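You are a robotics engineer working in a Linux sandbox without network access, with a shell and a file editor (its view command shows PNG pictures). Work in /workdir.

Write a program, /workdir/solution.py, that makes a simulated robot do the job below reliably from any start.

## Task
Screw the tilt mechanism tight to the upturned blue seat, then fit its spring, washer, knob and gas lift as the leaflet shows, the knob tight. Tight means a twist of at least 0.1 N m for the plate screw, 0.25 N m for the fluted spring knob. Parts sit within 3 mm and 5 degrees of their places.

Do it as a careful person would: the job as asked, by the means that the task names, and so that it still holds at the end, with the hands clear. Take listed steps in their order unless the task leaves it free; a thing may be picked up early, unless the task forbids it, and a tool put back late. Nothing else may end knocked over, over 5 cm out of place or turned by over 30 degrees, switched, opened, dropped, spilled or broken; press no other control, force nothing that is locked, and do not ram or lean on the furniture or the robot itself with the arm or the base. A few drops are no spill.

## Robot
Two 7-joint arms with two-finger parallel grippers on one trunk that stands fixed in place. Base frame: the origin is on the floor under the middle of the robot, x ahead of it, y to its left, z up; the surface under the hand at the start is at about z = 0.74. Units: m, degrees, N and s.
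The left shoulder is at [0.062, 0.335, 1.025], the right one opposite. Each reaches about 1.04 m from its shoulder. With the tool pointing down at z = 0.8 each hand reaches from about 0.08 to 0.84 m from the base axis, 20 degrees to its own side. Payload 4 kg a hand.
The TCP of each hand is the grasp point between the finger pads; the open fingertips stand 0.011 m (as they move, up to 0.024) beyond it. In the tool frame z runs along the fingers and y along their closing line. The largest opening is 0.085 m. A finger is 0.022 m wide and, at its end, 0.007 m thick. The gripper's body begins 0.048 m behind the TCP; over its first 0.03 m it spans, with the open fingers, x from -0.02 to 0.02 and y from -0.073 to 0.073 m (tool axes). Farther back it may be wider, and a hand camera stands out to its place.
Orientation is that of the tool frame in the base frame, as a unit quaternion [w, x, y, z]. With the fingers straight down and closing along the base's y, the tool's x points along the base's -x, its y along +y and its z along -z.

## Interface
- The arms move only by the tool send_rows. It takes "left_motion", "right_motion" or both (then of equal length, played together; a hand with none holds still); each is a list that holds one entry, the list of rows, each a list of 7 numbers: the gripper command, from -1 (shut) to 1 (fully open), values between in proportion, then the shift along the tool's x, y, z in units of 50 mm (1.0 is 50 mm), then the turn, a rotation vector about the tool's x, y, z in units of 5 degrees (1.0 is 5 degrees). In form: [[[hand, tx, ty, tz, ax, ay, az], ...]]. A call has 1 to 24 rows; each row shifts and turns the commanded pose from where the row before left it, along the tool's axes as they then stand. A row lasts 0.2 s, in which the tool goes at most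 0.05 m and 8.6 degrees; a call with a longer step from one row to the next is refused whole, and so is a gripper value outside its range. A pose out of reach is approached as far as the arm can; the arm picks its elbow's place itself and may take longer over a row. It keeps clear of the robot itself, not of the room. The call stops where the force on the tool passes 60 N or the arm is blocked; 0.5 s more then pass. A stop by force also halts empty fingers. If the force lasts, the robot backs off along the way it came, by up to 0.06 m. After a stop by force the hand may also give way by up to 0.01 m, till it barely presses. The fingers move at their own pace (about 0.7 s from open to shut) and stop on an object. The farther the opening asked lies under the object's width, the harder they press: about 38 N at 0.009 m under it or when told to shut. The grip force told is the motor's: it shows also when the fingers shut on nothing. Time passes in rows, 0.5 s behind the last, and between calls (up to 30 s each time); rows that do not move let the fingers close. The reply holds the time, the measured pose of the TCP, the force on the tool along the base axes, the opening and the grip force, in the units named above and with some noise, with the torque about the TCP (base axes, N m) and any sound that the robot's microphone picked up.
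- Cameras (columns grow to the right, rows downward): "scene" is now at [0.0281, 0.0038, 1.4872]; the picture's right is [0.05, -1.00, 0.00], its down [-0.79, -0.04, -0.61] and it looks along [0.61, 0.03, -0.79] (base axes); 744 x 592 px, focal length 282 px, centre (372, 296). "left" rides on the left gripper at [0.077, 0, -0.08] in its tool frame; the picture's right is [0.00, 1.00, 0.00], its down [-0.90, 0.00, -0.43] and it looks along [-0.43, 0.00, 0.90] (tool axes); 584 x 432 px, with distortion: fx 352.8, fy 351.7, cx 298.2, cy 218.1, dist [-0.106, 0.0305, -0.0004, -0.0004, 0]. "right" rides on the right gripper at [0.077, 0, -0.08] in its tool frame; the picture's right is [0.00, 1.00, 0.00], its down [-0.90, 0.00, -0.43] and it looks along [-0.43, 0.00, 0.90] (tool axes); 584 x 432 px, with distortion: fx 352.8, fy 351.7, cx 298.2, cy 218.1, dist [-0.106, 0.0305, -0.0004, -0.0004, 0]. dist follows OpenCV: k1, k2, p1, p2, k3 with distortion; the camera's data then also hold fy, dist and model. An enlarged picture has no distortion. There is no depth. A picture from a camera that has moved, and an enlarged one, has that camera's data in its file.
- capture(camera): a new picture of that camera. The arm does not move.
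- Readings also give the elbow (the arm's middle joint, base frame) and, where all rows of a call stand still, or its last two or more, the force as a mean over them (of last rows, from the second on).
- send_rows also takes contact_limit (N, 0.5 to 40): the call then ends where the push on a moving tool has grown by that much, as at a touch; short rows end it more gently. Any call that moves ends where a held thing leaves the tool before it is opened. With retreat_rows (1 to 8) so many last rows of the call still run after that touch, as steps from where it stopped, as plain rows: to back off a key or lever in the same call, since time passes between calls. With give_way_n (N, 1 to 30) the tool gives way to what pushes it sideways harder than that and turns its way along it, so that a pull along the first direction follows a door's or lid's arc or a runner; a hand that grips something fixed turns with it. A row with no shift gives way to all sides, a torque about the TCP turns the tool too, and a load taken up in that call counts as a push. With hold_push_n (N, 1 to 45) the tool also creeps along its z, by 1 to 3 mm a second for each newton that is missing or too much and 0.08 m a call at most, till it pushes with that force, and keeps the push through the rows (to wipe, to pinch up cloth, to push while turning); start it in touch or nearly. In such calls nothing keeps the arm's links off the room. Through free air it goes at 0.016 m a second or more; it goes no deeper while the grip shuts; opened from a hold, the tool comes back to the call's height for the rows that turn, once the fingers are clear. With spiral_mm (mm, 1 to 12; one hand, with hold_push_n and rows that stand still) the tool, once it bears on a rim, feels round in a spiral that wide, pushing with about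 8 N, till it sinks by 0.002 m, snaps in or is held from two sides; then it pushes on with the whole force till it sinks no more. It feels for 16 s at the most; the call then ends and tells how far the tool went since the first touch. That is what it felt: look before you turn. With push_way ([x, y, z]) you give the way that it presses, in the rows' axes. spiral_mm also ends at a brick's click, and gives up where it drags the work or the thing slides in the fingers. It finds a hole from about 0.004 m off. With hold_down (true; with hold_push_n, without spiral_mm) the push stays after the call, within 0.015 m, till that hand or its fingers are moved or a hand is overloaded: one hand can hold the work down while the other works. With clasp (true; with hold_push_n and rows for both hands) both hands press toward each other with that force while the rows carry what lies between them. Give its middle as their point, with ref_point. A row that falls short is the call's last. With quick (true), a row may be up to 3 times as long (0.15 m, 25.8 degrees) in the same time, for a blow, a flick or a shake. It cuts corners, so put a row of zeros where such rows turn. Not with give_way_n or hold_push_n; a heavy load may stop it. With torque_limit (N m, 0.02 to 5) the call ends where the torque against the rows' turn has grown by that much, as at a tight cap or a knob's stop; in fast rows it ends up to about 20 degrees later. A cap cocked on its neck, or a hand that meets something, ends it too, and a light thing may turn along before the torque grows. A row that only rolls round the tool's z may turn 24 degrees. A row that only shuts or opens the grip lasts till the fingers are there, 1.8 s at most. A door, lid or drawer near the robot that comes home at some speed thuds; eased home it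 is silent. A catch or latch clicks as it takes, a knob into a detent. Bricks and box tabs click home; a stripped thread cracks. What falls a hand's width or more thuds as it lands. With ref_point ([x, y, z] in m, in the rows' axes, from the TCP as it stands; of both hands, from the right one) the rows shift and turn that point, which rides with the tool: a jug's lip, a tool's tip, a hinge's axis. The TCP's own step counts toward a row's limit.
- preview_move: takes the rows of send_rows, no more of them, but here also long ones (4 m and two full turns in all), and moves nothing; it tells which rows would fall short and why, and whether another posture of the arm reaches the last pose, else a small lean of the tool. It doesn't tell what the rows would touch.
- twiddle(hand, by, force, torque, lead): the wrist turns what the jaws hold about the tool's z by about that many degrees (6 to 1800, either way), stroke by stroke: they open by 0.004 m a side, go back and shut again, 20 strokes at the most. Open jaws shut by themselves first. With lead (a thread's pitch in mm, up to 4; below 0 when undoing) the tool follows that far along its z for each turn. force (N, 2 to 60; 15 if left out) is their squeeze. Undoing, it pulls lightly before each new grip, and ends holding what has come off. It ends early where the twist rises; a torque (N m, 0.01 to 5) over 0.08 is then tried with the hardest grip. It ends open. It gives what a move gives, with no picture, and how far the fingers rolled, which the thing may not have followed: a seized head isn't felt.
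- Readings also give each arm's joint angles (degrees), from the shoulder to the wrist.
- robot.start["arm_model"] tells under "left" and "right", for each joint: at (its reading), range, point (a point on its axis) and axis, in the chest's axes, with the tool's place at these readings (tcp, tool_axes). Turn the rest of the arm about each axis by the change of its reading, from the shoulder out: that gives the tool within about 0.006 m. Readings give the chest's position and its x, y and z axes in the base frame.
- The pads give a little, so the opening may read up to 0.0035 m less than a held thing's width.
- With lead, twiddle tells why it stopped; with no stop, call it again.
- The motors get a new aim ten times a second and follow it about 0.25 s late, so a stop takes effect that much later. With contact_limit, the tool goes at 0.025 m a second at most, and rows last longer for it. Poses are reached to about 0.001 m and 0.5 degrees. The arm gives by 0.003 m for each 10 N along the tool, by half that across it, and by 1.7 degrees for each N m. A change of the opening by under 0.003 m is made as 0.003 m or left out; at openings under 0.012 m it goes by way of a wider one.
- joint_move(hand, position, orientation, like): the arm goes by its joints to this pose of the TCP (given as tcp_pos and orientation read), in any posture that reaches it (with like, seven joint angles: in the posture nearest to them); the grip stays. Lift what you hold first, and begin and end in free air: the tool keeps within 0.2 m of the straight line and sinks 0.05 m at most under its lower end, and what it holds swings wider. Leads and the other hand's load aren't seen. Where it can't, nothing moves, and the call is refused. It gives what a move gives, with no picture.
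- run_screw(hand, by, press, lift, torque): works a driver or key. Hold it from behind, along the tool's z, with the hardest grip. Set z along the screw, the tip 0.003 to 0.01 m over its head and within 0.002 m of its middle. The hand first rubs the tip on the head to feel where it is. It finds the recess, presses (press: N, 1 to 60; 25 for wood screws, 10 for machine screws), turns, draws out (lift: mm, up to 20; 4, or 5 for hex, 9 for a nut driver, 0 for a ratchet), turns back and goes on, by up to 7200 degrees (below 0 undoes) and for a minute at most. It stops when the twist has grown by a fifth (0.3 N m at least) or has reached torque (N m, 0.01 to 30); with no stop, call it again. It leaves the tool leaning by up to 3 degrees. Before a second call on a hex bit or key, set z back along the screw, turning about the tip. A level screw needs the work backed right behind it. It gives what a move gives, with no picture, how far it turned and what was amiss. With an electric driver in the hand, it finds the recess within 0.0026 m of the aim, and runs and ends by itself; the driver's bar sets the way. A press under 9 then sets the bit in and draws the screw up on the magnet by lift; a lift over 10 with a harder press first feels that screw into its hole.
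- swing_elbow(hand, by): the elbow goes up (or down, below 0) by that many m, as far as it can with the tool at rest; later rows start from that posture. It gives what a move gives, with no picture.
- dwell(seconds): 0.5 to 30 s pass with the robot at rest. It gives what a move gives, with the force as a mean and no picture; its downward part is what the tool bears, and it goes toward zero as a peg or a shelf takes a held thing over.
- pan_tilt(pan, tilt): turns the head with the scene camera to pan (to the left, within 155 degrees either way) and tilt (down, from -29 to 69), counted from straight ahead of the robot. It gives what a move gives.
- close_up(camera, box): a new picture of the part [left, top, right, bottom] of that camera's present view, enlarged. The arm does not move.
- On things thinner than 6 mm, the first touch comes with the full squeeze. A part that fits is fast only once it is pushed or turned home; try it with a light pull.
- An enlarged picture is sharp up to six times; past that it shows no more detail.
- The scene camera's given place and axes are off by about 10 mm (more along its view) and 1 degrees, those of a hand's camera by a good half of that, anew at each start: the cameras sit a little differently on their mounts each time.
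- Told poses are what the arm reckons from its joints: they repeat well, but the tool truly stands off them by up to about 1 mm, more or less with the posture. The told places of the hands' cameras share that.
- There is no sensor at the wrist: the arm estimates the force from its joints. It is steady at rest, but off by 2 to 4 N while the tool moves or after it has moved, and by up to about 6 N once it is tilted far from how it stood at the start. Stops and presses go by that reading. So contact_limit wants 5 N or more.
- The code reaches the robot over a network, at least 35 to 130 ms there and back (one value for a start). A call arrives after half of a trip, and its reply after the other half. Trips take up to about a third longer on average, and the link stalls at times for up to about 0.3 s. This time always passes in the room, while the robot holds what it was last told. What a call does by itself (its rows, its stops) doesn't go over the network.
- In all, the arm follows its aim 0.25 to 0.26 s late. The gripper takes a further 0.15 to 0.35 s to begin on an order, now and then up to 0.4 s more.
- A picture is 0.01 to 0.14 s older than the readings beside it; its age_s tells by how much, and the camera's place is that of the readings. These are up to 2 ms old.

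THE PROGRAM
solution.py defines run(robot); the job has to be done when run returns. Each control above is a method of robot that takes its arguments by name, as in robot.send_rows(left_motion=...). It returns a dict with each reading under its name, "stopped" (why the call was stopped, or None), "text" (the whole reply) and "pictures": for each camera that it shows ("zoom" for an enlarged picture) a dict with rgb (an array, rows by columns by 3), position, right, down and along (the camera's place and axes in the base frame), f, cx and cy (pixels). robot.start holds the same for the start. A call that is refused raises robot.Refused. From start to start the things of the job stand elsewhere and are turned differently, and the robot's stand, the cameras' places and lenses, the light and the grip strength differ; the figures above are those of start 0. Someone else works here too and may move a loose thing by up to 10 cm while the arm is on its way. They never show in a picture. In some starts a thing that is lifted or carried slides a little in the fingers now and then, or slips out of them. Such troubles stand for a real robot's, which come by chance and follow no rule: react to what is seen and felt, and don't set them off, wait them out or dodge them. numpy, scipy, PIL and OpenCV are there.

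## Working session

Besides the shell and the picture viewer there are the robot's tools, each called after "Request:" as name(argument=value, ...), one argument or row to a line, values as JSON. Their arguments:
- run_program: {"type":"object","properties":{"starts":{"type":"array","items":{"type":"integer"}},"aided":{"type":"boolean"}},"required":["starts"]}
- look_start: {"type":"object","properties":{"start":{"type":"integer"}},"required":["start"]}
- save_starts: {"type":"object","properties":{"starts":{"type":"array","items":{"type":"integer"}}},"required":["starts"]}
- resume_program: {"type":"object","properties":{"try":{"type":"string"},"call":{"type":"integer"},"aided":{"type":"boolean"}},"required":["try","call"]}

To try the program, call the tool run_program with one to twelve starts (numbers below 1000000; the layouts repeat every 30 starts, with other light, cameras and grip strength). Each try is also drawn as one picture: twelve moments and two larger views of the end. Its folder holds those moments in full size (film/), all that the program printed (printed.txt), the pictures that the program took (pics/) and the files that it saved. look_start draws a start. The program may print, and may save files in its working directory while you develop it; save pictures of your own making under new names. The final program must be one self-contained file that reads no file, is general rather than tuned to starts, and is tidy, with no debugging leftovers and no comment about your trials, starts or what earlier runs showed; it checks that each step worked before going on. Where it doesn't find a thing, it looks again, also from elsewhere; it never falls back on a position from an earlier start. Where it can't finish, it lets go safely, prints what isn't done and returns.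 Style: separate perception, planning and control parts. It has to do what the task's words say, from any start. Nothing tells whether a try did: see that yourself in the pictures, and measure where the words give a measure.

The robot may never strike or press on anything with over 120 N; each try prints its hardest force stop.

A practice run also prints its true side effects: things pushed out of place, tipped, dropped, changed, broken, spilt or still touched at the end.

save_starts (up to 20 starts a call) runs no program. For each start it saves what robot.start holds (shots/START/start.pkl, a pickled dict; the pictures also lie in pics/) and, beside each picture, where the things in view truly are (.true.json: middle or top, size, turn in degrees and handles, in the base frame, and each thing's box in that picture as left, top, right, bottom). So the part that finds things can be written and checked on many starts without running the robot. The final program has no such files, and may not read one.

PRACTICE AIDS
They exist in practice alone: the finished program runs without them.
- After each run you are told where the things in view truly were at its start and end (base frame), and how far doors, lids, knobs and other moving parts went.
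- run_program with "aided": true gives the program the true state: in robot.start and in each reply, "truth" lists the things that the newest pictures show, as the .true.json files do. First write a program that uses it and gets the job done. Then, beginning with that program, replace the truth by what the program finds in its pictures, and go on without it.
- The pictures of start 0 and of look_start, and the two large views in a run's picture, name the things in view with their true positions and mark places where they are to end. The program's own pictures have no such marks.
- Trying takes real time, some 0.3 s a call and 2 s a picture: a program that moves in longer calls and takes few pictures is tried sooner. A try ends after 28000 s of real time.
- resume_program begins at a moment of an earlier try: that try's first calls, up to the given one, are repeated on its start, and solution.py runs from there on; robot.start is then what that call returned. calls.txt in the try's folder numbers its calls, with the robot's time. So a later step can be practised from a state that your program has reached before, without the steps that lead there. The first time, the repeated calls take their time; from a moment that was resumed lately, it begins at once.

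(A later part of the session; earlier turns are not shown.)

```bash
cd /workdir; cat src/f_job.py
```

```text
# ======================================================================================
# The job
# ======================================================================================

BOARD_TOP, SEAT_TOP = TABLE + 0.009, TABLE + 0.055
LOOSE_PARTS = {SCREW: 4, SPRING: 1, WASHER: 1, KNOB: 1}
# For each kind, the least score by colour worth a closer look, and the least evidence of edges.
CONVINCING = {SCREW: (0.3, 0.26), SPRING: (0.3, 0.45), WASHER: (0.2, 0.55), KNOB: (0.4, 0.45)}
# Heights in the mechanism's frame at which the feet of the parts come to rest on the stud.
ON_STUD = {SPRING: 0.028, WASHER: 0.0695, KNOB: 0.0835}
SCREW_LOOSE, SCREW_TIGHT, KNOB_TIGHT, LIFT_HOME = -0.012, -0.017, 0.076, 0.028


class Job:
    """The steps of the leaflet, each of which checks its own result."""

    def __init__(self, robot):
        self.link, self.world = Link(robot), World()
        self.workers = {side: Worker(Arm(self.link, side, robot.start["arm_model"][side]), self.world)
                        for side in ("left", "right")}
        self.reaches = {side: worker.reach for side, worker in self.workers.items()}
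        self.seat = self.mechanism = self.board = self.driver = self.lift = None
        self.screws, self.last_seen = {}, {}

    def use(self, side):
        """That arm's worker, with the other arm out of the way."""
        for other, worker in self.workers.items():
            if other != side:
                worker.park()
        return self.workers[side]

    def nearest(self, point):
        def effort(worker):
            return norm(point - worker.arm.kinematics.shoulder) + 0.1 * worker.parked
        return self.use(min(self.workers.values(), key=effort).arm.side)

    def insist(self, step, *arguments, times=5):
        """Does a step, and does it again after each mishap."""
        for left in reversed(range(times)):
            try:
                return step(*arguments)
            except Failure as failure:
                print(f"Mishap: {failure}.")
                for worker in self.workers.values():
                    worker.recover()
                if not left:
                    raise

    # ---- Getting to know the table ----

    def get_ready(self):
        for worker in self.workers.values():
            calibrated = worker.arm.calibrate()
            worker.arm.jaws(WIDEST)
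            worker.park()
            if not (calibrated or worker.arm.calibrate()):
                raise Failure(f"the {worker.arm.side} camera does not show the fingers")

    def look_round(self):
        view = self.link.overview(np.array(lattice((0.42, 0.95), (-0.6, 0.68), (TABLE, 1.0))))
        self.world.things.clear()

        def spot(kind, centre, half_y, yaws=(0,)):
            places = grid(centre, 0.24, half_y, 0.006)
            pose, score = likely_poses([view], kind, places, [turn(UP, yaw) for yaw in yaws])[0]
            if score < 0.35:
                raise Failure(f"the {kind.name} is not to be seen")
            return self.world.add(kind, pose)

        self.seat = spot(SEAT, np.array([0.68, 0.05, SEAT_TOP]), 0.4)
        left, right = (level(self.seat.pose.p + side * 0.4 * Y, BOARD_TOP) for side in (1, -1))
        self.mechanism = spot(MECHANISM, left, 0.24, range(-30, 31, 10))
        self.lift = spot(GAS_LIFT, left, 0.24)
        self.board = spot(PARTS_BOARD, right, 0.24, (-8, 0, 8))
        self.driver = spot(DRIVER, right - 0.003 * UP, 0.24)

    def locate(self, side, thing, distance, yaw, outline=None, **options):
        """Finds one of the large things from above or in front, and again if it was far off."""
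        kind, worker = thing.kind, self.use(side)
        for half in (0.07, 0.07, 0.13, 0.07):
            views = worker.survey(thing.middle, distance, [(0.05, 0.02), (-0.05, 0.02)], [()],
                                  subject=thing, **options)
            pose, merit = find_level(views, kind, thing.pose, half, yaw, outline)
            if merit > 0.42:
                shift, thing.pose = norm(pose.p - thing.pose.p), pose
                if shift < 0.05:
                    thing.sure = True
                    return
            else:
                distance += 0.04
        raise Failure(f"the {kind.name} was not found")

    def locate_standing(self, side, thing):
        holder = 0.066 if thing.kind is DRIVER else 0.042
        self.locate(side, thing, 0.28, 10 * (thing.kind is DRIVER), above(thing.kind, holder),
                    pitches=(40, 30, 20))

    def map_table(self):
        rough = self.seat.pose.p
        self.locate("left", self.seat, 0.35, 10)
        for thing in self.world.things[1:]:
            thing.pose = thing.pose.shifted(self.seat.pose.p - rough)
        self.locate_standing("left", self.lift)
        self.locate("left", self.mechanism, 0.33, 20)
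        self.locate_standing("right", self.driver)
        self.locate("right", self.board, 0.3, 15)
        for thing in (self.seat, self.lift, self.mechanism, self.driver):
            self.world.surround(thing)

    # ---- The small parts ----

    def loose(self, kind):
        return [thing for thing in self.world.all(kind) if not thing.fitted]

    def examine(self, kind, point, slack=0.008):
        """Looks closely for a small thing near a point and notes it in the world."""
        size = kind.radius + slack
        spread = 0.04 + kind.radius
        for share in (1.0, 0.6, 0.3):
            try:
                views = self.nearest(point).survey(
                    point, 0.13 + 2.5 * kind.radius, share * spread * np.array([[1, -0.2], [0, 1], [-1, -0.2]]),
                    [(point, size + 0.01)])
                break
            except Failure:
                continue
        else:
            return
        holes = self.board.pose(RACK_HOLES) if kind is SCREW else ()
        pose, merit = find_round(views, kind, point, [slack, slack, 0.012], self.world.ground, holes)
        known = [norm(pose(kind.middle) - thing.middle) for thing in self.world.all(kind)]
        if merit > CONVINCING[kind][1] and min(known, default=1.0) > 0.005:
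            self.world.add(kind, pose).sure = True

    def search(self, wanted, near, farthest):
        """Scans the table outward from a point till all that is wanted has been found."""
        stands = grid(near, 0.42, 1.1, 0.14).reshape(-1, 3)
        local = self.seat.pose.inverse()(stands)
        stands = stands[(np.abs(local[:, 0] + 0.04) < 0.2) & (np.abs(local[:, 1] + 0.05) < 0.6)]
        tried = {kind: [] for kind in wanted}
        for stand in sorted(stands[norm(stands - near) < farthest], key=lambda s: norm(s - near)):
            if all(len(self.loose(kind)) >= count for kind, count in wanted.items()):
                return
            stand[2] = min(self.world.ground(stand), SEAT_TOP)
            tiles = [(stand + [x, y, 0], 0.056) for x, y, _ in lattice((-0.045, 0.045), (-0.06, 0.06), [0])]
            try:
                views = self.nearest(stand).survey(stand + 0.02 * UP, 0.23, [(0, 0.015)], tiles)
            except Failure:
                continue
            views = [view.without(self.world.screens()) for view in views]
            places = grid(stand, 0.09, 0.12, 0.003)
            places[..., 2] = self.world.ground(places)
            for kind in sorted(wanted, key=lambda kind: -kind.radius):
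                for point in self.sightings(views, kind, places):
                    others = joined(*(t.shape for t in self.world.things if t.kind in LOOSE_PARTS))
                    if (len(self.loose(kind)) < wanted[kind] and distance(others, point) > 0.004
                            and all(norm(point - other) > 0.008 for other in tried[kind])):
                        tried[kind].append(point)
                        self.examine(kind, point)

    @staticmethod
    def sightings(views, kind, places):
        lowered = places - (kind is SCREW) * 0.007 * UP
        found = likely_poses(views, kind, lowered, [np.eye(3)], 3 * LOOSE_PARTS[kind])
        return [pose(kind.middle) for pose, score in found if score > CONVINCING[kind][0]]

    def at_hand(self, kind):
        """The loose things of a kind, looked for anew where they may have moved."""
        for thing in self.loose(kind):
            if not thing.sure:
                self.world.things.remove(thing)
                self.last_seen[kind], before = thing.middle, self.loose(kind)
                self.examine(kind, level(thing.middle, self.world.ground(thing.middle) + kind.width / 2))
                if self.loose(kind) == before:
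                    self.search({kind: len(before) + 1}, self.last_seen[kind], 0.22)
                for found in self.loose(kind)[len(before):]:
                    found.failed, found.moves = thing.failed, thing.moves
        if not self.loose(kind):
            self.search({kind: 1}, self.last_seen.get(kind, self.board.pose.p), 1.2)
        if not self.loose(kind):
            raise Failure(f"no {kind.name} was found")
        return self.loose(kind)

    def pick(self, plan):
        """Takes a small thing as planned, after a last look whether it is still there."""
        worker, thing = self.use(plan.side), plan.thing
        worker.spread(max(plan.grip.opening, 0.04))
        worker.travel(plan.take.shifted(0.035 * UP), [plan.take])
        view = worker.arm.look(thing.middle, thing.kind.radius + 0.015)
        pose, merit = find_near([view], thing.kind.outline, thing.pose, [3, 3, 0.5], 0.8)
        if None not in thing.failed and (merit < 0.2 or norm(pose.p - thing.pose.p) > 3.5 * MM):
            thing.sure = False
            thing.failed.append(None)
            raise Failure(f"the {thing.kind.name} is not where it was")
        worker.take(thing, plan.grip, plan.take)
        worker.arm.shift(0.02 * UP, pace=0.25)
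        return worker

    def fetch(self, kind, goal, rise):
        """Has one of the arms hold a thing ready for the goal; returns its worker and its plan."""
        for _ in range(8):
            plan, final = plan_fitting(self.reaches, self.world, self.at_hand(kind), goal, rise)
            worker = self.pick(plan)
            if final:
                return worker, plan
            worker.set_down(plan.leave)
            plan.thing.failed.clear()
            plan.thing.moves += 1
        raise Failure(f"the {kind.name} does not come to lie well")

    def fit_into(self, worker, tool, mouth, radius, find, depth, enough):
        """Brings the load's foot into, or over, something of the mechanism whose mouth is given."""
        tool = self.mechanism.pose.inverse() @ tool
        for hops in (worker.HOPS[:1], worker.HOPS[:7], worker.HOPS[:7], worker.HOPS):
            self.track()
            self.use(worker.arm.side)
            mechanism = self.mechanism.pose
            hover = (mechanism @ tool).shifted((mouth[2] + 0.014 - (tool @ worker.held).p[2]) * UP)
            views = worker.glimpse(mechanism(mouth), radius, hover, [mechanism @ tool])
            pose, merit = find(views, mechanism)
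            if merit > 0.3:
                self.note_shift(pose.p - mechanism.p)
            elif len(hops) == 1:
                self.mechanism.sure = False
                continue
            target = (pose if merit > 0.3 else mechanism)(mouth)
            worker.check_load()
            goal = worker.tool_for(target - enough * UP)
            if room(worker.obstacles, laden_cloud(worker.grip.width), goal) < -2 * MM:
                raise Failure(f"the {worker.load.kind.name} has turned in the fingers")
            worker.travel(worker.tool_for(target + 0.012 * UP), [goal])
            if worker.insert(target, depth, enough, hops):
                return
        raise Failure(f"the {worker.load.kind.name} does not go in")

    # ---- The mechanism ----

    def over_holes(self, thing):
        """Views from straight over the two near holes of the seat or the mechanism."""
        worker = self.use("left")
        return [view.without(joined(*(grown(screw.shape, 4 * MM) for screw in self.screws.values())))
                for hole in thing.pose(HOLES[2:])
                for view in worker.survey(hole, 0.17, [(0, 0)], [(hole, 0.03)], (-25, -35, -15), thing)]

    def measure(self, thing, *outlines):
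        """Measures the seat or the mechanism closely; returns the views."""
        views = self.over_holes(thing)
        pose, merit = find_flat(views, thing.pose, *outlines)
        thing.sure = merit > 0.4
        if not thing.sure:
            raise Failure(f"the {thing.kind.name} is not where it was")
        thing.pose = pose
        return views

    def note_shift(self, offset):
        """Takes note that some part of the work was seen off its place."""
        if norm(offset[:2]) > 2.2 * MM:
            self.world.shift_work(Pose(level(offset, 0)))
            self.mechanism.sure = False

    def track(self):
        """Measures the work anew if it may have slid."""
        mechanism = self.mechanism
        if not mechanism.sure:
            pose, merit = find_flat(self.over_holes(mechanism), mechanism.pose, plate_edges)
            if merit < 0.35:
                views = self.workers["left"].survey(mechanism.middle, 0.33, [(0.05, 0.02), (-0.05, 0.02)],
                                                    [()], subject=mechanism)
                pose, merit = find_level(views, MECHANISM, mechanism.pose, 0.11, 15, by_colour=False)
            if merit < 0.35:
                raise Failure("the seat is not where it was")
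            self.world.shift_work(pose @ mechanism.pose.inverse())
            mechanism.sure = True

    def mount_mechanism(self):
        worker, mechanism, seat = self.use("left"), self.mechanism, self.seat
        if not mechanism.sure:
            mechanism.pose.p[2] = max(BOARD_TOP, height_at(seat.shape, mechanism.pose.p))
            self.locate("left", mechanism, 0.33, 40)
        if not seat.fitted:
            self.measure(seat, insert_edges)
        for tolerance in (0.6, 0.6, 0.7, 0.8, 0.9, 1.0):
            views = self.measure(mechanism, plate_edges, all_hole_edges)
            if norm((mechanism.pose(HOLES) - seat.pose(HOLES))[:, :2]).max() < tolerance * MM:
                mechanism.fitted = True
                return
            grip = min(MECHANISM_GRIPS, key=lambda g: g.cost + worker.reach.strain(seat.pose @ g.tool))
            take, leave = mechanism.pose @ grip.tool, seat.pose @ grip.tool
            worker.travel(take.shifted(0.09 * UP), [take, leave.shifted(0.03 * UP), leave])
            pose, merit = find_near([worker.arm.look()], MECHANISM.outline, mechanism.pose, [4, 4, 0], 1.2)
            if merit < 0.3:
                mechanism.sure = False
                raise Failure("the tilt mechanism is not where it was")
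            worker.take(mechanism, grip, take)
            worker.held = worker.arm.pose.inverse() @ mechanism.pose
            seat.fitted = True
            worker.arm.shift(0.012 * UP, pace=0.15, within=5 * MM)
            worker.set_down(seat.pose @ worker.held.inverse())
            mechanism.pose = Pose(level(mechanism.pose.p, SEAT_TOP), turn(UP, mechanism.pose.yaw))
        raise Failure("the mechanism's holes do not meet the seat's")

    # ---- The screws ----

    def screw_height(self, views, index):
        """How high the tip of the screw in a hole is, in the mechanism's frame; None if unseen."""
        foot = Pose(self.mechanism.pose(HOLES[index] + SCREW_LOOSE * UP))
        pose, merit = find_near(views, head_edges, foot, [8, 8, 9], 0.9)
        if merit < 0.45:
            return None
        self.note_shift(pose.p - foot.p)
        self.screws[index].pose = pose
        return pose.p[2] - self.mechanism.pose.p[2]

    def place_screw(self, index):
        self.track()
        hole = HOLES[index]
        worker, plan = self.fetch(SCREW, Pose(self.mechanism.pose(hole - 0.004 * UP)), 0.022)
        self.fit_into(worker, plan.leave, hole + PLATE_THICKNESS * UP, 0.005,
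                      functools.partial(find_hole, hole=hole), 0.0085, 0.0055)
        worker.release()
        head, self.screws[index] = self.mechanism.pose(hole + 0.012 * UP), plan.thing
        views = self.nearest(head).survey(head, 0.15, [(0.035, 0), (-0.035, 0)], [(head, 0.025)],
                                          subject=plan.thing)
        height = self.screw_height(views, index)
        if height is None or height > SCREW_LOOSE + 0.008:
            del self.screws[index]
            raise Failure("the screw does not stand in its hole")
        plan.thing.fitted = True

    def take_standing(self, side, thing, grip, turns):
        """Takes the driver or the gas lift from the side and draws it out of its holder."""
        worker = self.use(side)
        self.locate_standing(side, thing)
        poses = [thing.pose @ Pose(R=turn(UP, a)) for a in turns]
        tool = plan_turn(worker.reach, self.world.obstacles(thing), grip, thing.pose, 0.08, poses)
        worker.spread(grip.opening)
        before = tool.shifted(-0.07 * unit(level(tool.axis, 0)))
        worker.travel(before, [tool, tool.shifted(0.1 * UP)])
        outline = above(thing.kind, 0.066)
        pose, merit = find_near([worker.arm.look()], outline, thing.pose, [5, 5, 0.5], 1.5)
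        if merit < 0.3:
            raise Failure(f"the {thing.kind.name} is not where it was")
        worker.take(thing, grip, tool.shifted(pose.p - thing.pose.p))
        worker.arm.shift(0.08 * UP, pace=0.25, within=5 * MM)
        return worker

    def drive_screw(self, index):
        clicked = False
        for hop in [0 * UP] * 3 + Worker.HOPS[1:7]:
            self.track()
            worker = self.use("right")
            if not worker.holding:
                self.take_standing("right", self.driver, DRIVER_GRIP, [0])
            head = self.screws[index].pose(SCREW.length * UP)
            tool = plan_turn(worker.reach, worker.obstacles, DRIVER_GRIP, Pose(head), 0.03)
            views = worker.glimpse(head, 0.008, tool.shifted(0.016 * UP), [tool])
            height = self.screw_height(views, index)
            if height is None:
                self.mechanism.sure = False
            elif clicked and height < SCREW_TIGHT + 1.8 * MM:
                return
            else:
                worker.check_load()
                clicked = worker.drive(self.screws[index].pose(SCREW.length * UP) + 0.7 * hop)
        raise Failure("the driver does not tighten the screw")

    def return_driver(self):
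        worker = self.workers["right"]
        if worker.holding:
            worker.travel(worker.source.shifted(0.085 * UP), [worker.source])
            worker.check_load()
            home = (worker.source @ DRIVER_GRIP.tool.inverse()).p
            if not worker.insert(home + 0.064 * UP, 0.067, 0.055, worker.HOPS):
                raise Failure("the driver does not go back into its block")
            worker.release()

    def fasten_mechanism(self):
        for index in (3, 0, 1, 2):
            self.insist(self.place_screw, index, times=8)
        for index in (0, 3, 1, 2):
            self.insist(self.drive_screw, index, times=3)
        self.insist(self.return_driver, times=2)

    # ---- Spring, washer, knob and gas lift ----

    def proud(self, thing, foot):
        """By how much a part on the mechanism is seen to stand higher than it should."""
        kind, goal = thing.kind, Pose(self.mechanism.pose(foot))
        middle = goal(kind.middle)
        views = self.nearest(middle).survey(middle, 0.15 + 1.5 * kind.radius, [(0.05, 0), (-0.05, 0)],
                                            [(middle, kind.radius + 0.02)], (15, 30, 0, 40, -15), thing)
        pose, merit = find_near(views, kind.outline, goal, [7, 7, 12], 1.2)
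        thing.pose, thing.sure = pose if merit > 0.3 else goal, True
        return thing.pose.p[2] - goal.p[2]

    def put_on_stud(self, kind):
        self.track()
        foot = level(STUD_TOP, ON_STUD[kind])
        depth = STUD_TOP[2] - foot[2]
        worker, plan = self.fetch(kind, Pose(self.mechanism.pose(foot)), depth + 0.014)
        self.fit_into(worker, plan.leave, STUD_TOP, 0.004, find_stud, depth + 0.004, depth - 0.005)
        worker.release()
        if self.proud(plan.thing, foot) > 0.004:
            raise Failure(f"the {kind.name} has not gone down the stud")
        plan.thing.fitted = True

    def tighten_knob(self):
        self.track()
        knob = self.world.all(KNOB)[0]
        for _ in range(4):
            side, grip, stroke = plan_stroke(self.reaches, self.world.obstacles(knob), knob.pose.p)
            travel = knob.pose.p[2] - self.mechanism.pose.p[2] - KNOB_TIGHT
            firm = self.use(side).wind(grip, stroke, max(travel, 0))
            if self.proud(knob, level(STUD_TOP, KNOB_TIGHT)) < 2.5 * MM and firm:
                return
        raise Failure("the knob does not come tight")

    def fit_lift(self):
        self.track()
        worker = self.take_standing("left", self.lift, LIFT_GRIP, range(-45, 46, 15))
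        foot = level(SOCKET_TOP, LIFT_HOME)
        tool = plan_turn(worker.reach, worker.obstacles, LIFT_GRIP, Pose(self.mechanism.pose(foot)), 0.05)
        self.fit_into(worker, tool, SOCKET_TOP, 0.016, find_socket, 0.033, 0.022)
        worker.arm.press(25, 2)
        worker.release()
        if self.proud(self.lift, foot) > 0.004:
            raise Failure("the gas lift has not gone home")
        self.lift.fitted = True

    def steps(self):
        insist = self.insist
        return [
            ("finding the parts", lambda: [insist(step, times=3) for step in (
                self.get_ready, self.look_round, self.map_table)]),
            ("putting the mechanism on the seat", lambda: insist(self.mount_mechanism)),
            ("finding the small parts", lambda: insist(self.search, LOOSE_PARTS, self.board.pose.p, 0.3)),
            ("screwing the mechanism tight", self.fasten_mechanism),
            ("fitting the spring", lambda: insist(self.put_on_stud, SPRING)),
            ("fitting the washer", lambda: insist(self.put_on_stud, WASHER)),
            ("fitting the knob", lambda: insist(self.put_on_stud, KNOB)),
            ("tightening the knob", lambda: insist(self.tighten_knob, times=3)),
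            ("fitting the gas lift", lambda: insist(self.fit_lift))]

    def stand_clear(self):
        for worker in self.workers.values():
            for action in (worker.recover, worker.park):
                try:
                    action()
                except Failure as failure:
                    print(f"While drawing back: {failure}.")


def run(robot):
    job = Job(robot)
    steps = job.steps()
    try:
        while steps:
            steps[0][1]()
            print(f"Done: {steps.pop(0)[0]}.")
    except Failure as failure:
        print(f"Gave up: {failure}. Not done: {'; '.join(name for name, _ in steps)}.")
    finally:
        job.stand_clear()
```

```bash
cd /workdir; cat src/d_control.py src/e_worker.py
```

```text
# ======================================================================================
# Control
# ======================================================================================

ROW_SHIFT, ROW_TURN, MOST_ROWS = 0.05, 5.0, 24
HAND_PICTURE = dict(f=352.0, centre=np.array([298.0, 218.0]), size=np.array([584, 432]))


class Link:
    """The robot together with its newest readings."""

    def __init__(self, robot):
        self.robot = robot
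        self.readings = robot.start

    def call(self, control, **arguments):
        try:
            reply = getattr(self.robot, control)(**arguments)
        except self.robot.Refused as refusal:
            raise Failure(f"{control} was refused: {refusal}") from refusal
        if "left_tcp_pos" in reply:
            self.readings = reply
        return reply

    def close_up(self, camera, box):
        return self.call("close_up", camera=camera, box=[int(v) for v in box])["pictures"]["zoom"]

    def overview(self, corners):
        """The scene camera's view of the space between the corners."""
        picture = self.call("capture", camera="scene")["pictures"]["scene"]
        view = View(picture, camera_pose(picture))
        uv = view.project(corners).clip(0, view.size)
        picture = self.close_up("scene", np.r_[uv.min(0), uv.max(0)])
        return View(picture, camera_pose(picture))


class Arm:
    """One arm with its jaws and its camera."""

    def __init__(self, link, side, model):
        self.link, self.side = link, side
        chest = Pose(link.readings["chest position"], np.array(link.readings["chest axes"]).T)
        self.kinematics = Kinematics(model, chest)
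        self.asked = self.opening
        self.mount = MOUNT

    def read(self, name):
        return np.array(self.link.readings[f"{self.side}_{name}"], float)

    @property
    def pose(self):
        axes = Rotation.from_quat(np.roll(self.read("orientation"), -1)).as_matrix()
        return Pose(self.read("tcp_pos"), axes)

    @property
    def posture(self):
        return np.radians(self.read("joint angles"))[None]

    @property
    def opening(self):
        return float(self.read("opening"))

    @property
    def force(self):
        return self.read("contact_force")

    # ---- Moving ----

    def row(self, step=Pose()):
        jaws = float(np.clip(2 * self.asked / WIDEST - 1, -1, 1))
        return [jaws, *(step.p / ROW_SHIFT).tolist(),
                *(np.degrees(rotvec(step.R)) / ROW_TURN).tolist()]

    def rows(self, poses, pace):
        """Rows along straight lines through the poses, at a share of the top speed."""
        rows, start = [], self.pose
        for goal in poses:
            distance, degrees = start.gap(goal)
            count = int(max(distance / 0.048, degrees / 8.2) / pace) + 1
            marks = [start.toward(goal, k / count) for k in range(count + 1)]
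            rows += [self.row(a.inverse() @ b) for a, b in zip(marks, marks[1:])]
            start = goal
        return rows

    def send(self, rows, **options):
        for first in range(0, len(rows), MOST_ROWS):
            motion = {f"{self.side}_motion": [rows[first:first + MOST_ROWS]]}
            reply = self.link.call("send_rows", **motion, **options)
            if reply["stopped"]:
                break
        return reply

    def move(self, *poses, pace=0.8, within=2 * MM, **options):
        """Goes through the poses and ends at rest on the last."""
        for _ in range(3):
            stop = self.send(self.rows(poses, pace) + [self.row()], **options)["stopped"]
            if stop:
                raise Failure(f"the {self.side} arm was stopped: {stop}")
            poses = poses[-1:]
            distance, degrees = self.pose.gap(poses[0])
            if distance < within and degrees < max(0.5, within / MM):
                return
            if distance > 0.03 or degrees > 10:
                break
        if distance > max(within, 2 * MM) or degrees > 2:
            raise Failure(f"the {self.side} arm fell short by {distance / MM:.0f} mm")

    def can_follow(self, poses):
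        """Whether the robot itself finds straight moves through the poses within reach."""
        marks = [self.pose, *poses][:MOST_ROWS + 1]
        rows = [self.row(a.inverse() @ b) for a, b in zip(marks, marks[1:])]
        try:
            reply = self.link.call("preview_move", **{f"{self.side}_motion": [rows]})
        except Failure:
            return False
        return "would fall short" not in str(reply)

    def shift(self, offset, **options):
        self.move(self.pose.shifted(offset), **options)

    def feel(self, offset, limit=6.0, speed=0.01):
        """Creeps by the offset; tells whether a touch ended it."""
        rows = self.rows([self.pose.shifted(offset)], speed * 0.2 / 0.048)
        return bool(self.send(rows, contact_limit=limit)["stopped"])

    def press(self, force, seconds, way=-UP, **options):
        """Pushes with that force along a way given in base axes."""
        return self.send([self.row()] * max(1, round(seconds / 0.2)), hold_push_n=force,
                         push_way=(self.pose.R.T @ way).tolist(), **options)

    def jaws(self, opening):
        self.asked = float(np.clip(opening, 0.0, WIDEST))
        self.send([self.row()])
        return self.opening

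    def swing_to(self, pose, posture):
        quaternion = np.roll(Rotation.from_matrix(pose.R).as_quat(), 1)
        reply = self.link.call("joint_move", hand=self.side, position=pose.p.tolist(),
                               orientation=quaternion.tolist(), like=np.degrees(posture).tolist())
        if reply["stopped"]:
            raise Failure(f"the {self.side} arm was stopped: {reply['stopped']}")

    # ---- Looking ----

    def calibrate(self):
        """Finds where the camera sits from pictures of the pads at known openings."""
        pictures, openings = [], []
        for opening, box in PAD_PICTURES:
            if abs(opening - self.opening) > 2 * MM:
                self.jaws(opening)
            pictures.append(self.link.close_up(self.side, box))
            openings.append(self.opening)
        mount, share = find_mount(pictures, openings)
        if share > 0.55:
            self.mount = mount
        return share > 0.55

    def look(self, point=None, half=0.05):
        """A view of the surroundings of the point, or all that the camera sees."""
        size = HAND_PICTURE["size"]
        middle, reach = size / 2, size / 2
        if point is not None:
            local = (self.pose @ self.mount).inverse()(point)
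            scale = HAND_PICTURE["f"] / max(local[2], 0.03)
            reach = size / 2 * np.clip(2 * scale * half / size[1], 1 / 6, 1)
            middle = np.clip(HAND_PICTURE["centre"] + scale * local[:2], reach, size - reach)
        picture = self.link.close_up(self.side, np.r_[middle - reach, middle + reach].round())
        tool = Pose(self.pose.p, camera_pose(picture).R @ MOUNT.R.T)
        fingers = grown(joined(*finger_shapes(self.opening)), 0.5 * MM)
        return View(picture, tool @ self.mount).without(moved(fingers, tool))


class Worker:
    """An arm that knows the world: it travels, looks at things, takes them and puts them down."""

    HOPS = [radius * MM * heading(a) for radius, step in ((0, 360), (1.7, 60), (3.2, 30))
            for a in range(0, 360, step)]

    def __init__(self, arm, world):
        self.arm, self.world = arm, world
        self.reach = Reach(arm.kinematics)
        self.load = self.grip = self.held = self.source = None
        self.parked = False

    @property
    def obstacles(self):
        return self.world.obstacles(self.load)

    @property
    def cloud(self):
        return laden_cloud(self.arm.opening, self.load and self.load.kind, self.held)

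    @property
    def holding(self):
        return self.load is not None and abs(self.arm.opening - self.grip.width) < 4.5 * MM

    # ---- Travelling ----

    def travel(self, goal, then=()):
        """Goes round all obstacles to the goal, in a posture that suits the poses to follow."""
        self.parked = False
        if self._go(goal, then):
            return
        high = self.reach.transit(goal)
        for poses, route in itertools.product((then, then[:1], ()),
                                              routes(self.obstacles, self.cloud, high, goal)):
            posture = self.reach.posture_for([high, *route, *poses], self.arm.posture)
            if posture is not None:
                self._rise()
                self.arm.swing_to(high, posture)
                if self._go(goal, (), strict=False):
                    return
        raise Failure(f"the {self.arm.side} arm finds no way")

    def _go(self, goal, then, strict=True):
        arm, pace = self.arm, 0.6 if self.load else 0.85
        for route in routes(self.obstacles, self.cloud, arm.pose, goal):
            easy = not strict or self.reach.follows(arm.posture, [arm.pose, *route, *then])
            if easy and arm.can_follow(route) and (not then or arm.can_follow([*route, *then])):
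                for leg in (route[:1], route[1:-1], route[-1:]):
                    if any(np.array(arm.pose.gap(leg[-1])) > (MM, 0.5)):
                        arm.move(*leg, pace=pace)
                return True
        return False

    def _rise(self):
        pose = self.arm.pose
        if pose.p[2] > 1.09:
            return
        upright = Pose(pose.p, tool_axes(twist(Pose(R=tool_axes(0, 0)), pose), 0))
        goals = [self.reach.transit(pose), Pose(level(pose.p, 1.1), pose.R), self.reach.transit(upright)]
        if not any(self._go(goal, (), strict=False) for goal in goals):
            for _ in range(3):
                pose = self.arm.pose
                self.arm.send(self.arm.rows([Pose(level(pose.p, 1.1), pose.R)], 0.5), contact_limit=20)
            if self.arm.pose.p[2] < 1.03:
                raise Failure(f"the {self.arm.side} arm cannot rise")

    def spread(self, opening):
        """Sets the empty jaws, rising first where they lack the room for it."""
        pose, before = self.arm.pose, self.arm.opening
        if abs(opening - before) < 3 * MM:
            return
        clouds = [laden_cloud(width) for width in np.linspace(before, opening, 5)[1:]]
        for rise in np.arange(0, 0.3, 0.02) if opening > before else [0]:
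            if all(room(self.obstacles, cloud, pose.shifted(rise * UP)) > 0.012 for cloud in clouds):
                break
        if rise:
            self.travel(pose.shifted(rise * UP))
        self.arm.jaws(opening)

    def park(self):
        if not self.parked:
            side = np.sign(self.arm.kinematics.shoulder[1])
            self.travel(Pose([0.40, 0.47 * side, 1.14], tool_axes(180, -10)))
            self.parked = True

    # ---- Looking ----

    def survey(self, point, distance, offsets, shots, pitches=(-25, -10, -40, 5), subject=None):
        """Views from a few stands round a point; shots lists the (point, half) to take at each."""
        if not self.load:
            self.spread(WIDEST)
        poses = self.reach.stands(self.obstacles, self.world.obstacles(self.load, subject), self.cloud,
                                  self.arm.mount, point, 0.025 if subject else 0.01, distance, offsets, pitches)
        self.travel(poses[0], poses[1:])
        return self._shoot(poses, shots)

    def _shoot(self, poses, shots):
        views = []
        for pose in poses:
            if self.arm.pose.gap(pose)[0] > 2 * MM:
                self.arm.move(pose, pace=0.6)
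            views += [self.arm.look(*shot) for shot in shots]
        return views

    def glimpse(self, point, radius, tool, then=()):
        """Two views of a place from near a tool pose, with the fingers and their load left out."""
        load = moved(grown(self.load.kind.shape, MM), self.held) if self.load else NOTHING
        carried = joined(*finger_shapes(self.arm.opening), load)
        points = point + np.array(circle(radius, 1.5 * MM, 6))
        poses = self.reach.glimpses(self.obstacles, self.cloud, self.arm.mount, carried, points, tool)
        self.travel([*poses, tool][0], [*poses[1:], tool, *then])
        views = self._shoot(poses, [(point, radius + 0.022)])
        return [view.without(moved(load, pose)) for view, pose in zip(views, poses)]

    def check_load(self):
        """Looks how the load now sits in the fingers."""
        kind, tool = self.load.kind, self.arm.pose
        if not self.holding:
            raise Failure(f"the {kind.name} has left the fingers")
        pose = tool @ self.held
        middle = level([0, 0], min(self.grip.pivot[2], kind.length) / 2)
        view = self.arm.look(pose(middle), middle[2] + kind.width / 2 + 0.008)
        pose, merit = find_held(view, kind, pose, self.grip.pivot)
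        if merit > 0.2:
            self.held = tool.inverse() @ pose

    # ---- Taking and leaving ----

    def take(self, thing, grip, tool):
        """Closes in from where the hand stands, and grips."""
        arm = self.arm
        thing.sure = False
        thing.failed.append(grip)
        self.grip = grip
        arm.jaws(grip.opening)
        way = tool.p - arm.pose.p
        if norm(way) > 0.03:
            arm.move(tool.shifted(-0.025 * unit(way)), pace=0.4)
        arm.move(tool.shifted(-0.012 * unit(way)), pace=0.3, within=0.5 * MM)
        if arm.feel(tool.p - arm.pose.p, 9, 0.02) and arm.pose.gap(tool)[0] > 3 * MM:
            raise Failure(f"something is in the way of the fingers at the {thing.kind.name}")
        arm.jaws(max(grip.width - 0.014, 0))
        self.load, self.source = thing, arm.pose
        self.held = grip.tool.inverse()
        if not self.holding:
            raise Failure(f"the {thing.kind.name} was missed")

    def tool_for(self, foot):
        """The tool pose near the present one that has the load upright with its foot there."""
        return Pose(foot, (self.arm.pose @ self.held).levelled().R) @ self.held.inverse()

    @property
    def foot(self):
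        return (self.arm.pose @ self.held).p

    def lower(self, z, speed=0.012):
        """Lowers the load's foot to a height, or till it rests; returns the height reached."""
        for limit, share in ((5.0, 1.0), (6.0, 0.5)):
            way = (z - self.foot[2]) * UP
            if way[2] > -MM or not self.arm.feel(way, limit, share * speed):
                break
        if not self.holding:
            raise Failure(f"the {self.load.kind.name} has left the fingers")
        return self.foot[2]

    def insert(self, mouth, depth, enough, hops, speed=0.008):
        """Taps for a way in round the mouth; tells whether the foot went in far enough."""
        clear = mouth[2] + 2.5 * MM
        for hop in hops:
            if self.foot[2] < clear - MM:
                self.arm.shift((clear - self.foot[2]) * UP, pace=0.2)
            self.arm.move(self.tool_for(level(mouth + hop, clear)), pace=0.25, within=0.6 * MM)
            self.arm.feel((mouth[2] - 0.008 - self.foot[2]) * UP, 5.0, 0.004)
            if self.foot[2] > mouth[2] + 1.2 * MM:
                self.arm.feel((mouth[2] - 0.008 - self.foot[2]) * UP, 5.0, 0.004)
            if self.foot[2] < mouth[2] - 0.005 and self.lower(mouth[2] - depth, speed) < mouth[2] - enough:
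                return True
            clear = np.clip(self.foot[2] + 2.0 * MM, clear, mouth[2] + 0.006)
        self.arm.shift((mouth[2] + 0.012 - self.foot[2]) * UP, pace=0.2)
        return False

    def drive(self, head):
        """Presses the driver's bit into a screw's head; tells whether the clutch has clicked."""
        arm = self.arm
        self.travel(self.tool_for(head + 0.012 * UP))
        arm.move(self.tool_for(head + 0.003 * UP), pace=0.25, within=0.5 * MM)
        arm.feel(-0.007 * UP, 5, 0.006)
        heights, clicked = [self.foot[2]], False
        while not clicked and (len(heights) < 4 or heights[-4] - heights[-1] > 0.6 * MM):
            clicked = "click" in arm.press(10, 2)["text"]
            heights.append(self.foot[2])
        eased = arm.pose.turned(turn(UP, 4), self.foot).shifted(0.006 * UP)
        arm.send(arm.rows([eased], 0.2))
        arm.shift(0.02 * UP, pace=0.2, within=0.012)
        return clicked

    def wind(self, grip, stroke, travel):
        """Turns the knob stroke by stroke, following it down; tells whether it came to a firm stop."""
        arm, turned, stops = self.arm, 0.0, 0
        self.spread(grip.opening)
        self.travel(stroke[0].shifted(0.04 * UP), stroke)
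        self.grip = grip
        while stops < 2 and turned < (travel / KNOB_PITCH + 2) * 360:
            poses = [tool.shifted(-min(turned / 360 * KNOB_PITCH, travel) * UP) for tool in stroke]
            arm.move(poses[0], pace=0.4, within=MM)
            if abs(arm.jaws(grip.width - 0.006) - grip.width) > 0.006:
                break
            stopped = arm.send(arm.rows(poses[1:], 0.15 if stops else 0.7), torque_limit=0.5)["stopped"]
            gained = -twist(poses[0], arm.pose) % 360 if stopped else 30 * (len(poses) - 1)
            turned += gained
            stops = (stops + 1 if gained < 25 else 1) if stopped else 0
            arm.jaws(grip.opening)
            arm.move(*poses[int(gained // 30)::-1], pace=1.0)
        self.release()
        return stops == 2

    def release(self):
        """Opens the jaws and draws the hand off."""
        if self.load:
            self.load.pose = self.arm.pose @ self.held
        self.load = None
        self.arm.jaws(self.grip.opening)
        tall = self.grip in (DRIVER_GRIP, LIFT_GRIP)
        away = -0.07 * unit(level(self.arm.pose.axis, 0)) + 0.02 * UP if tall else 0.035 * UP
        self.arm.shift(away, pace=0.35, within=5 * MM)

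    def set_down(self, tool):
        """Carries the load to a tool pose, lowers it till it rests, and lets go."""
        high = 0.075 if self.load.kind is DRIVER else 0.05 if self.load.kind is GAS_LIFT else 0.012
        self.travel(tool.shifted(high * UP), [tool])
        self.arm.move(tool.shifted(high * UP), within=0.4 * MM)
        self.lower((tool @ self.held).p[2] - 0.003, 0.02)
        self.release()

    def recover(self):
        """After a mishap: puts back what is still held, and draws the hand off."""
        if self.holding:
            try:
                self.arm.shift(0.02 * UP, pace=0.3, within=5 * MM)
                return self.set_down(self.source)
            except Failure:
                if self.holding:
                    self.lower(TABLE, 0.025)
        if self.grip and room(self.world.obstacles(), self.cloud, self.arm.pose) < 0.01 or self.load:
            self.release()
```

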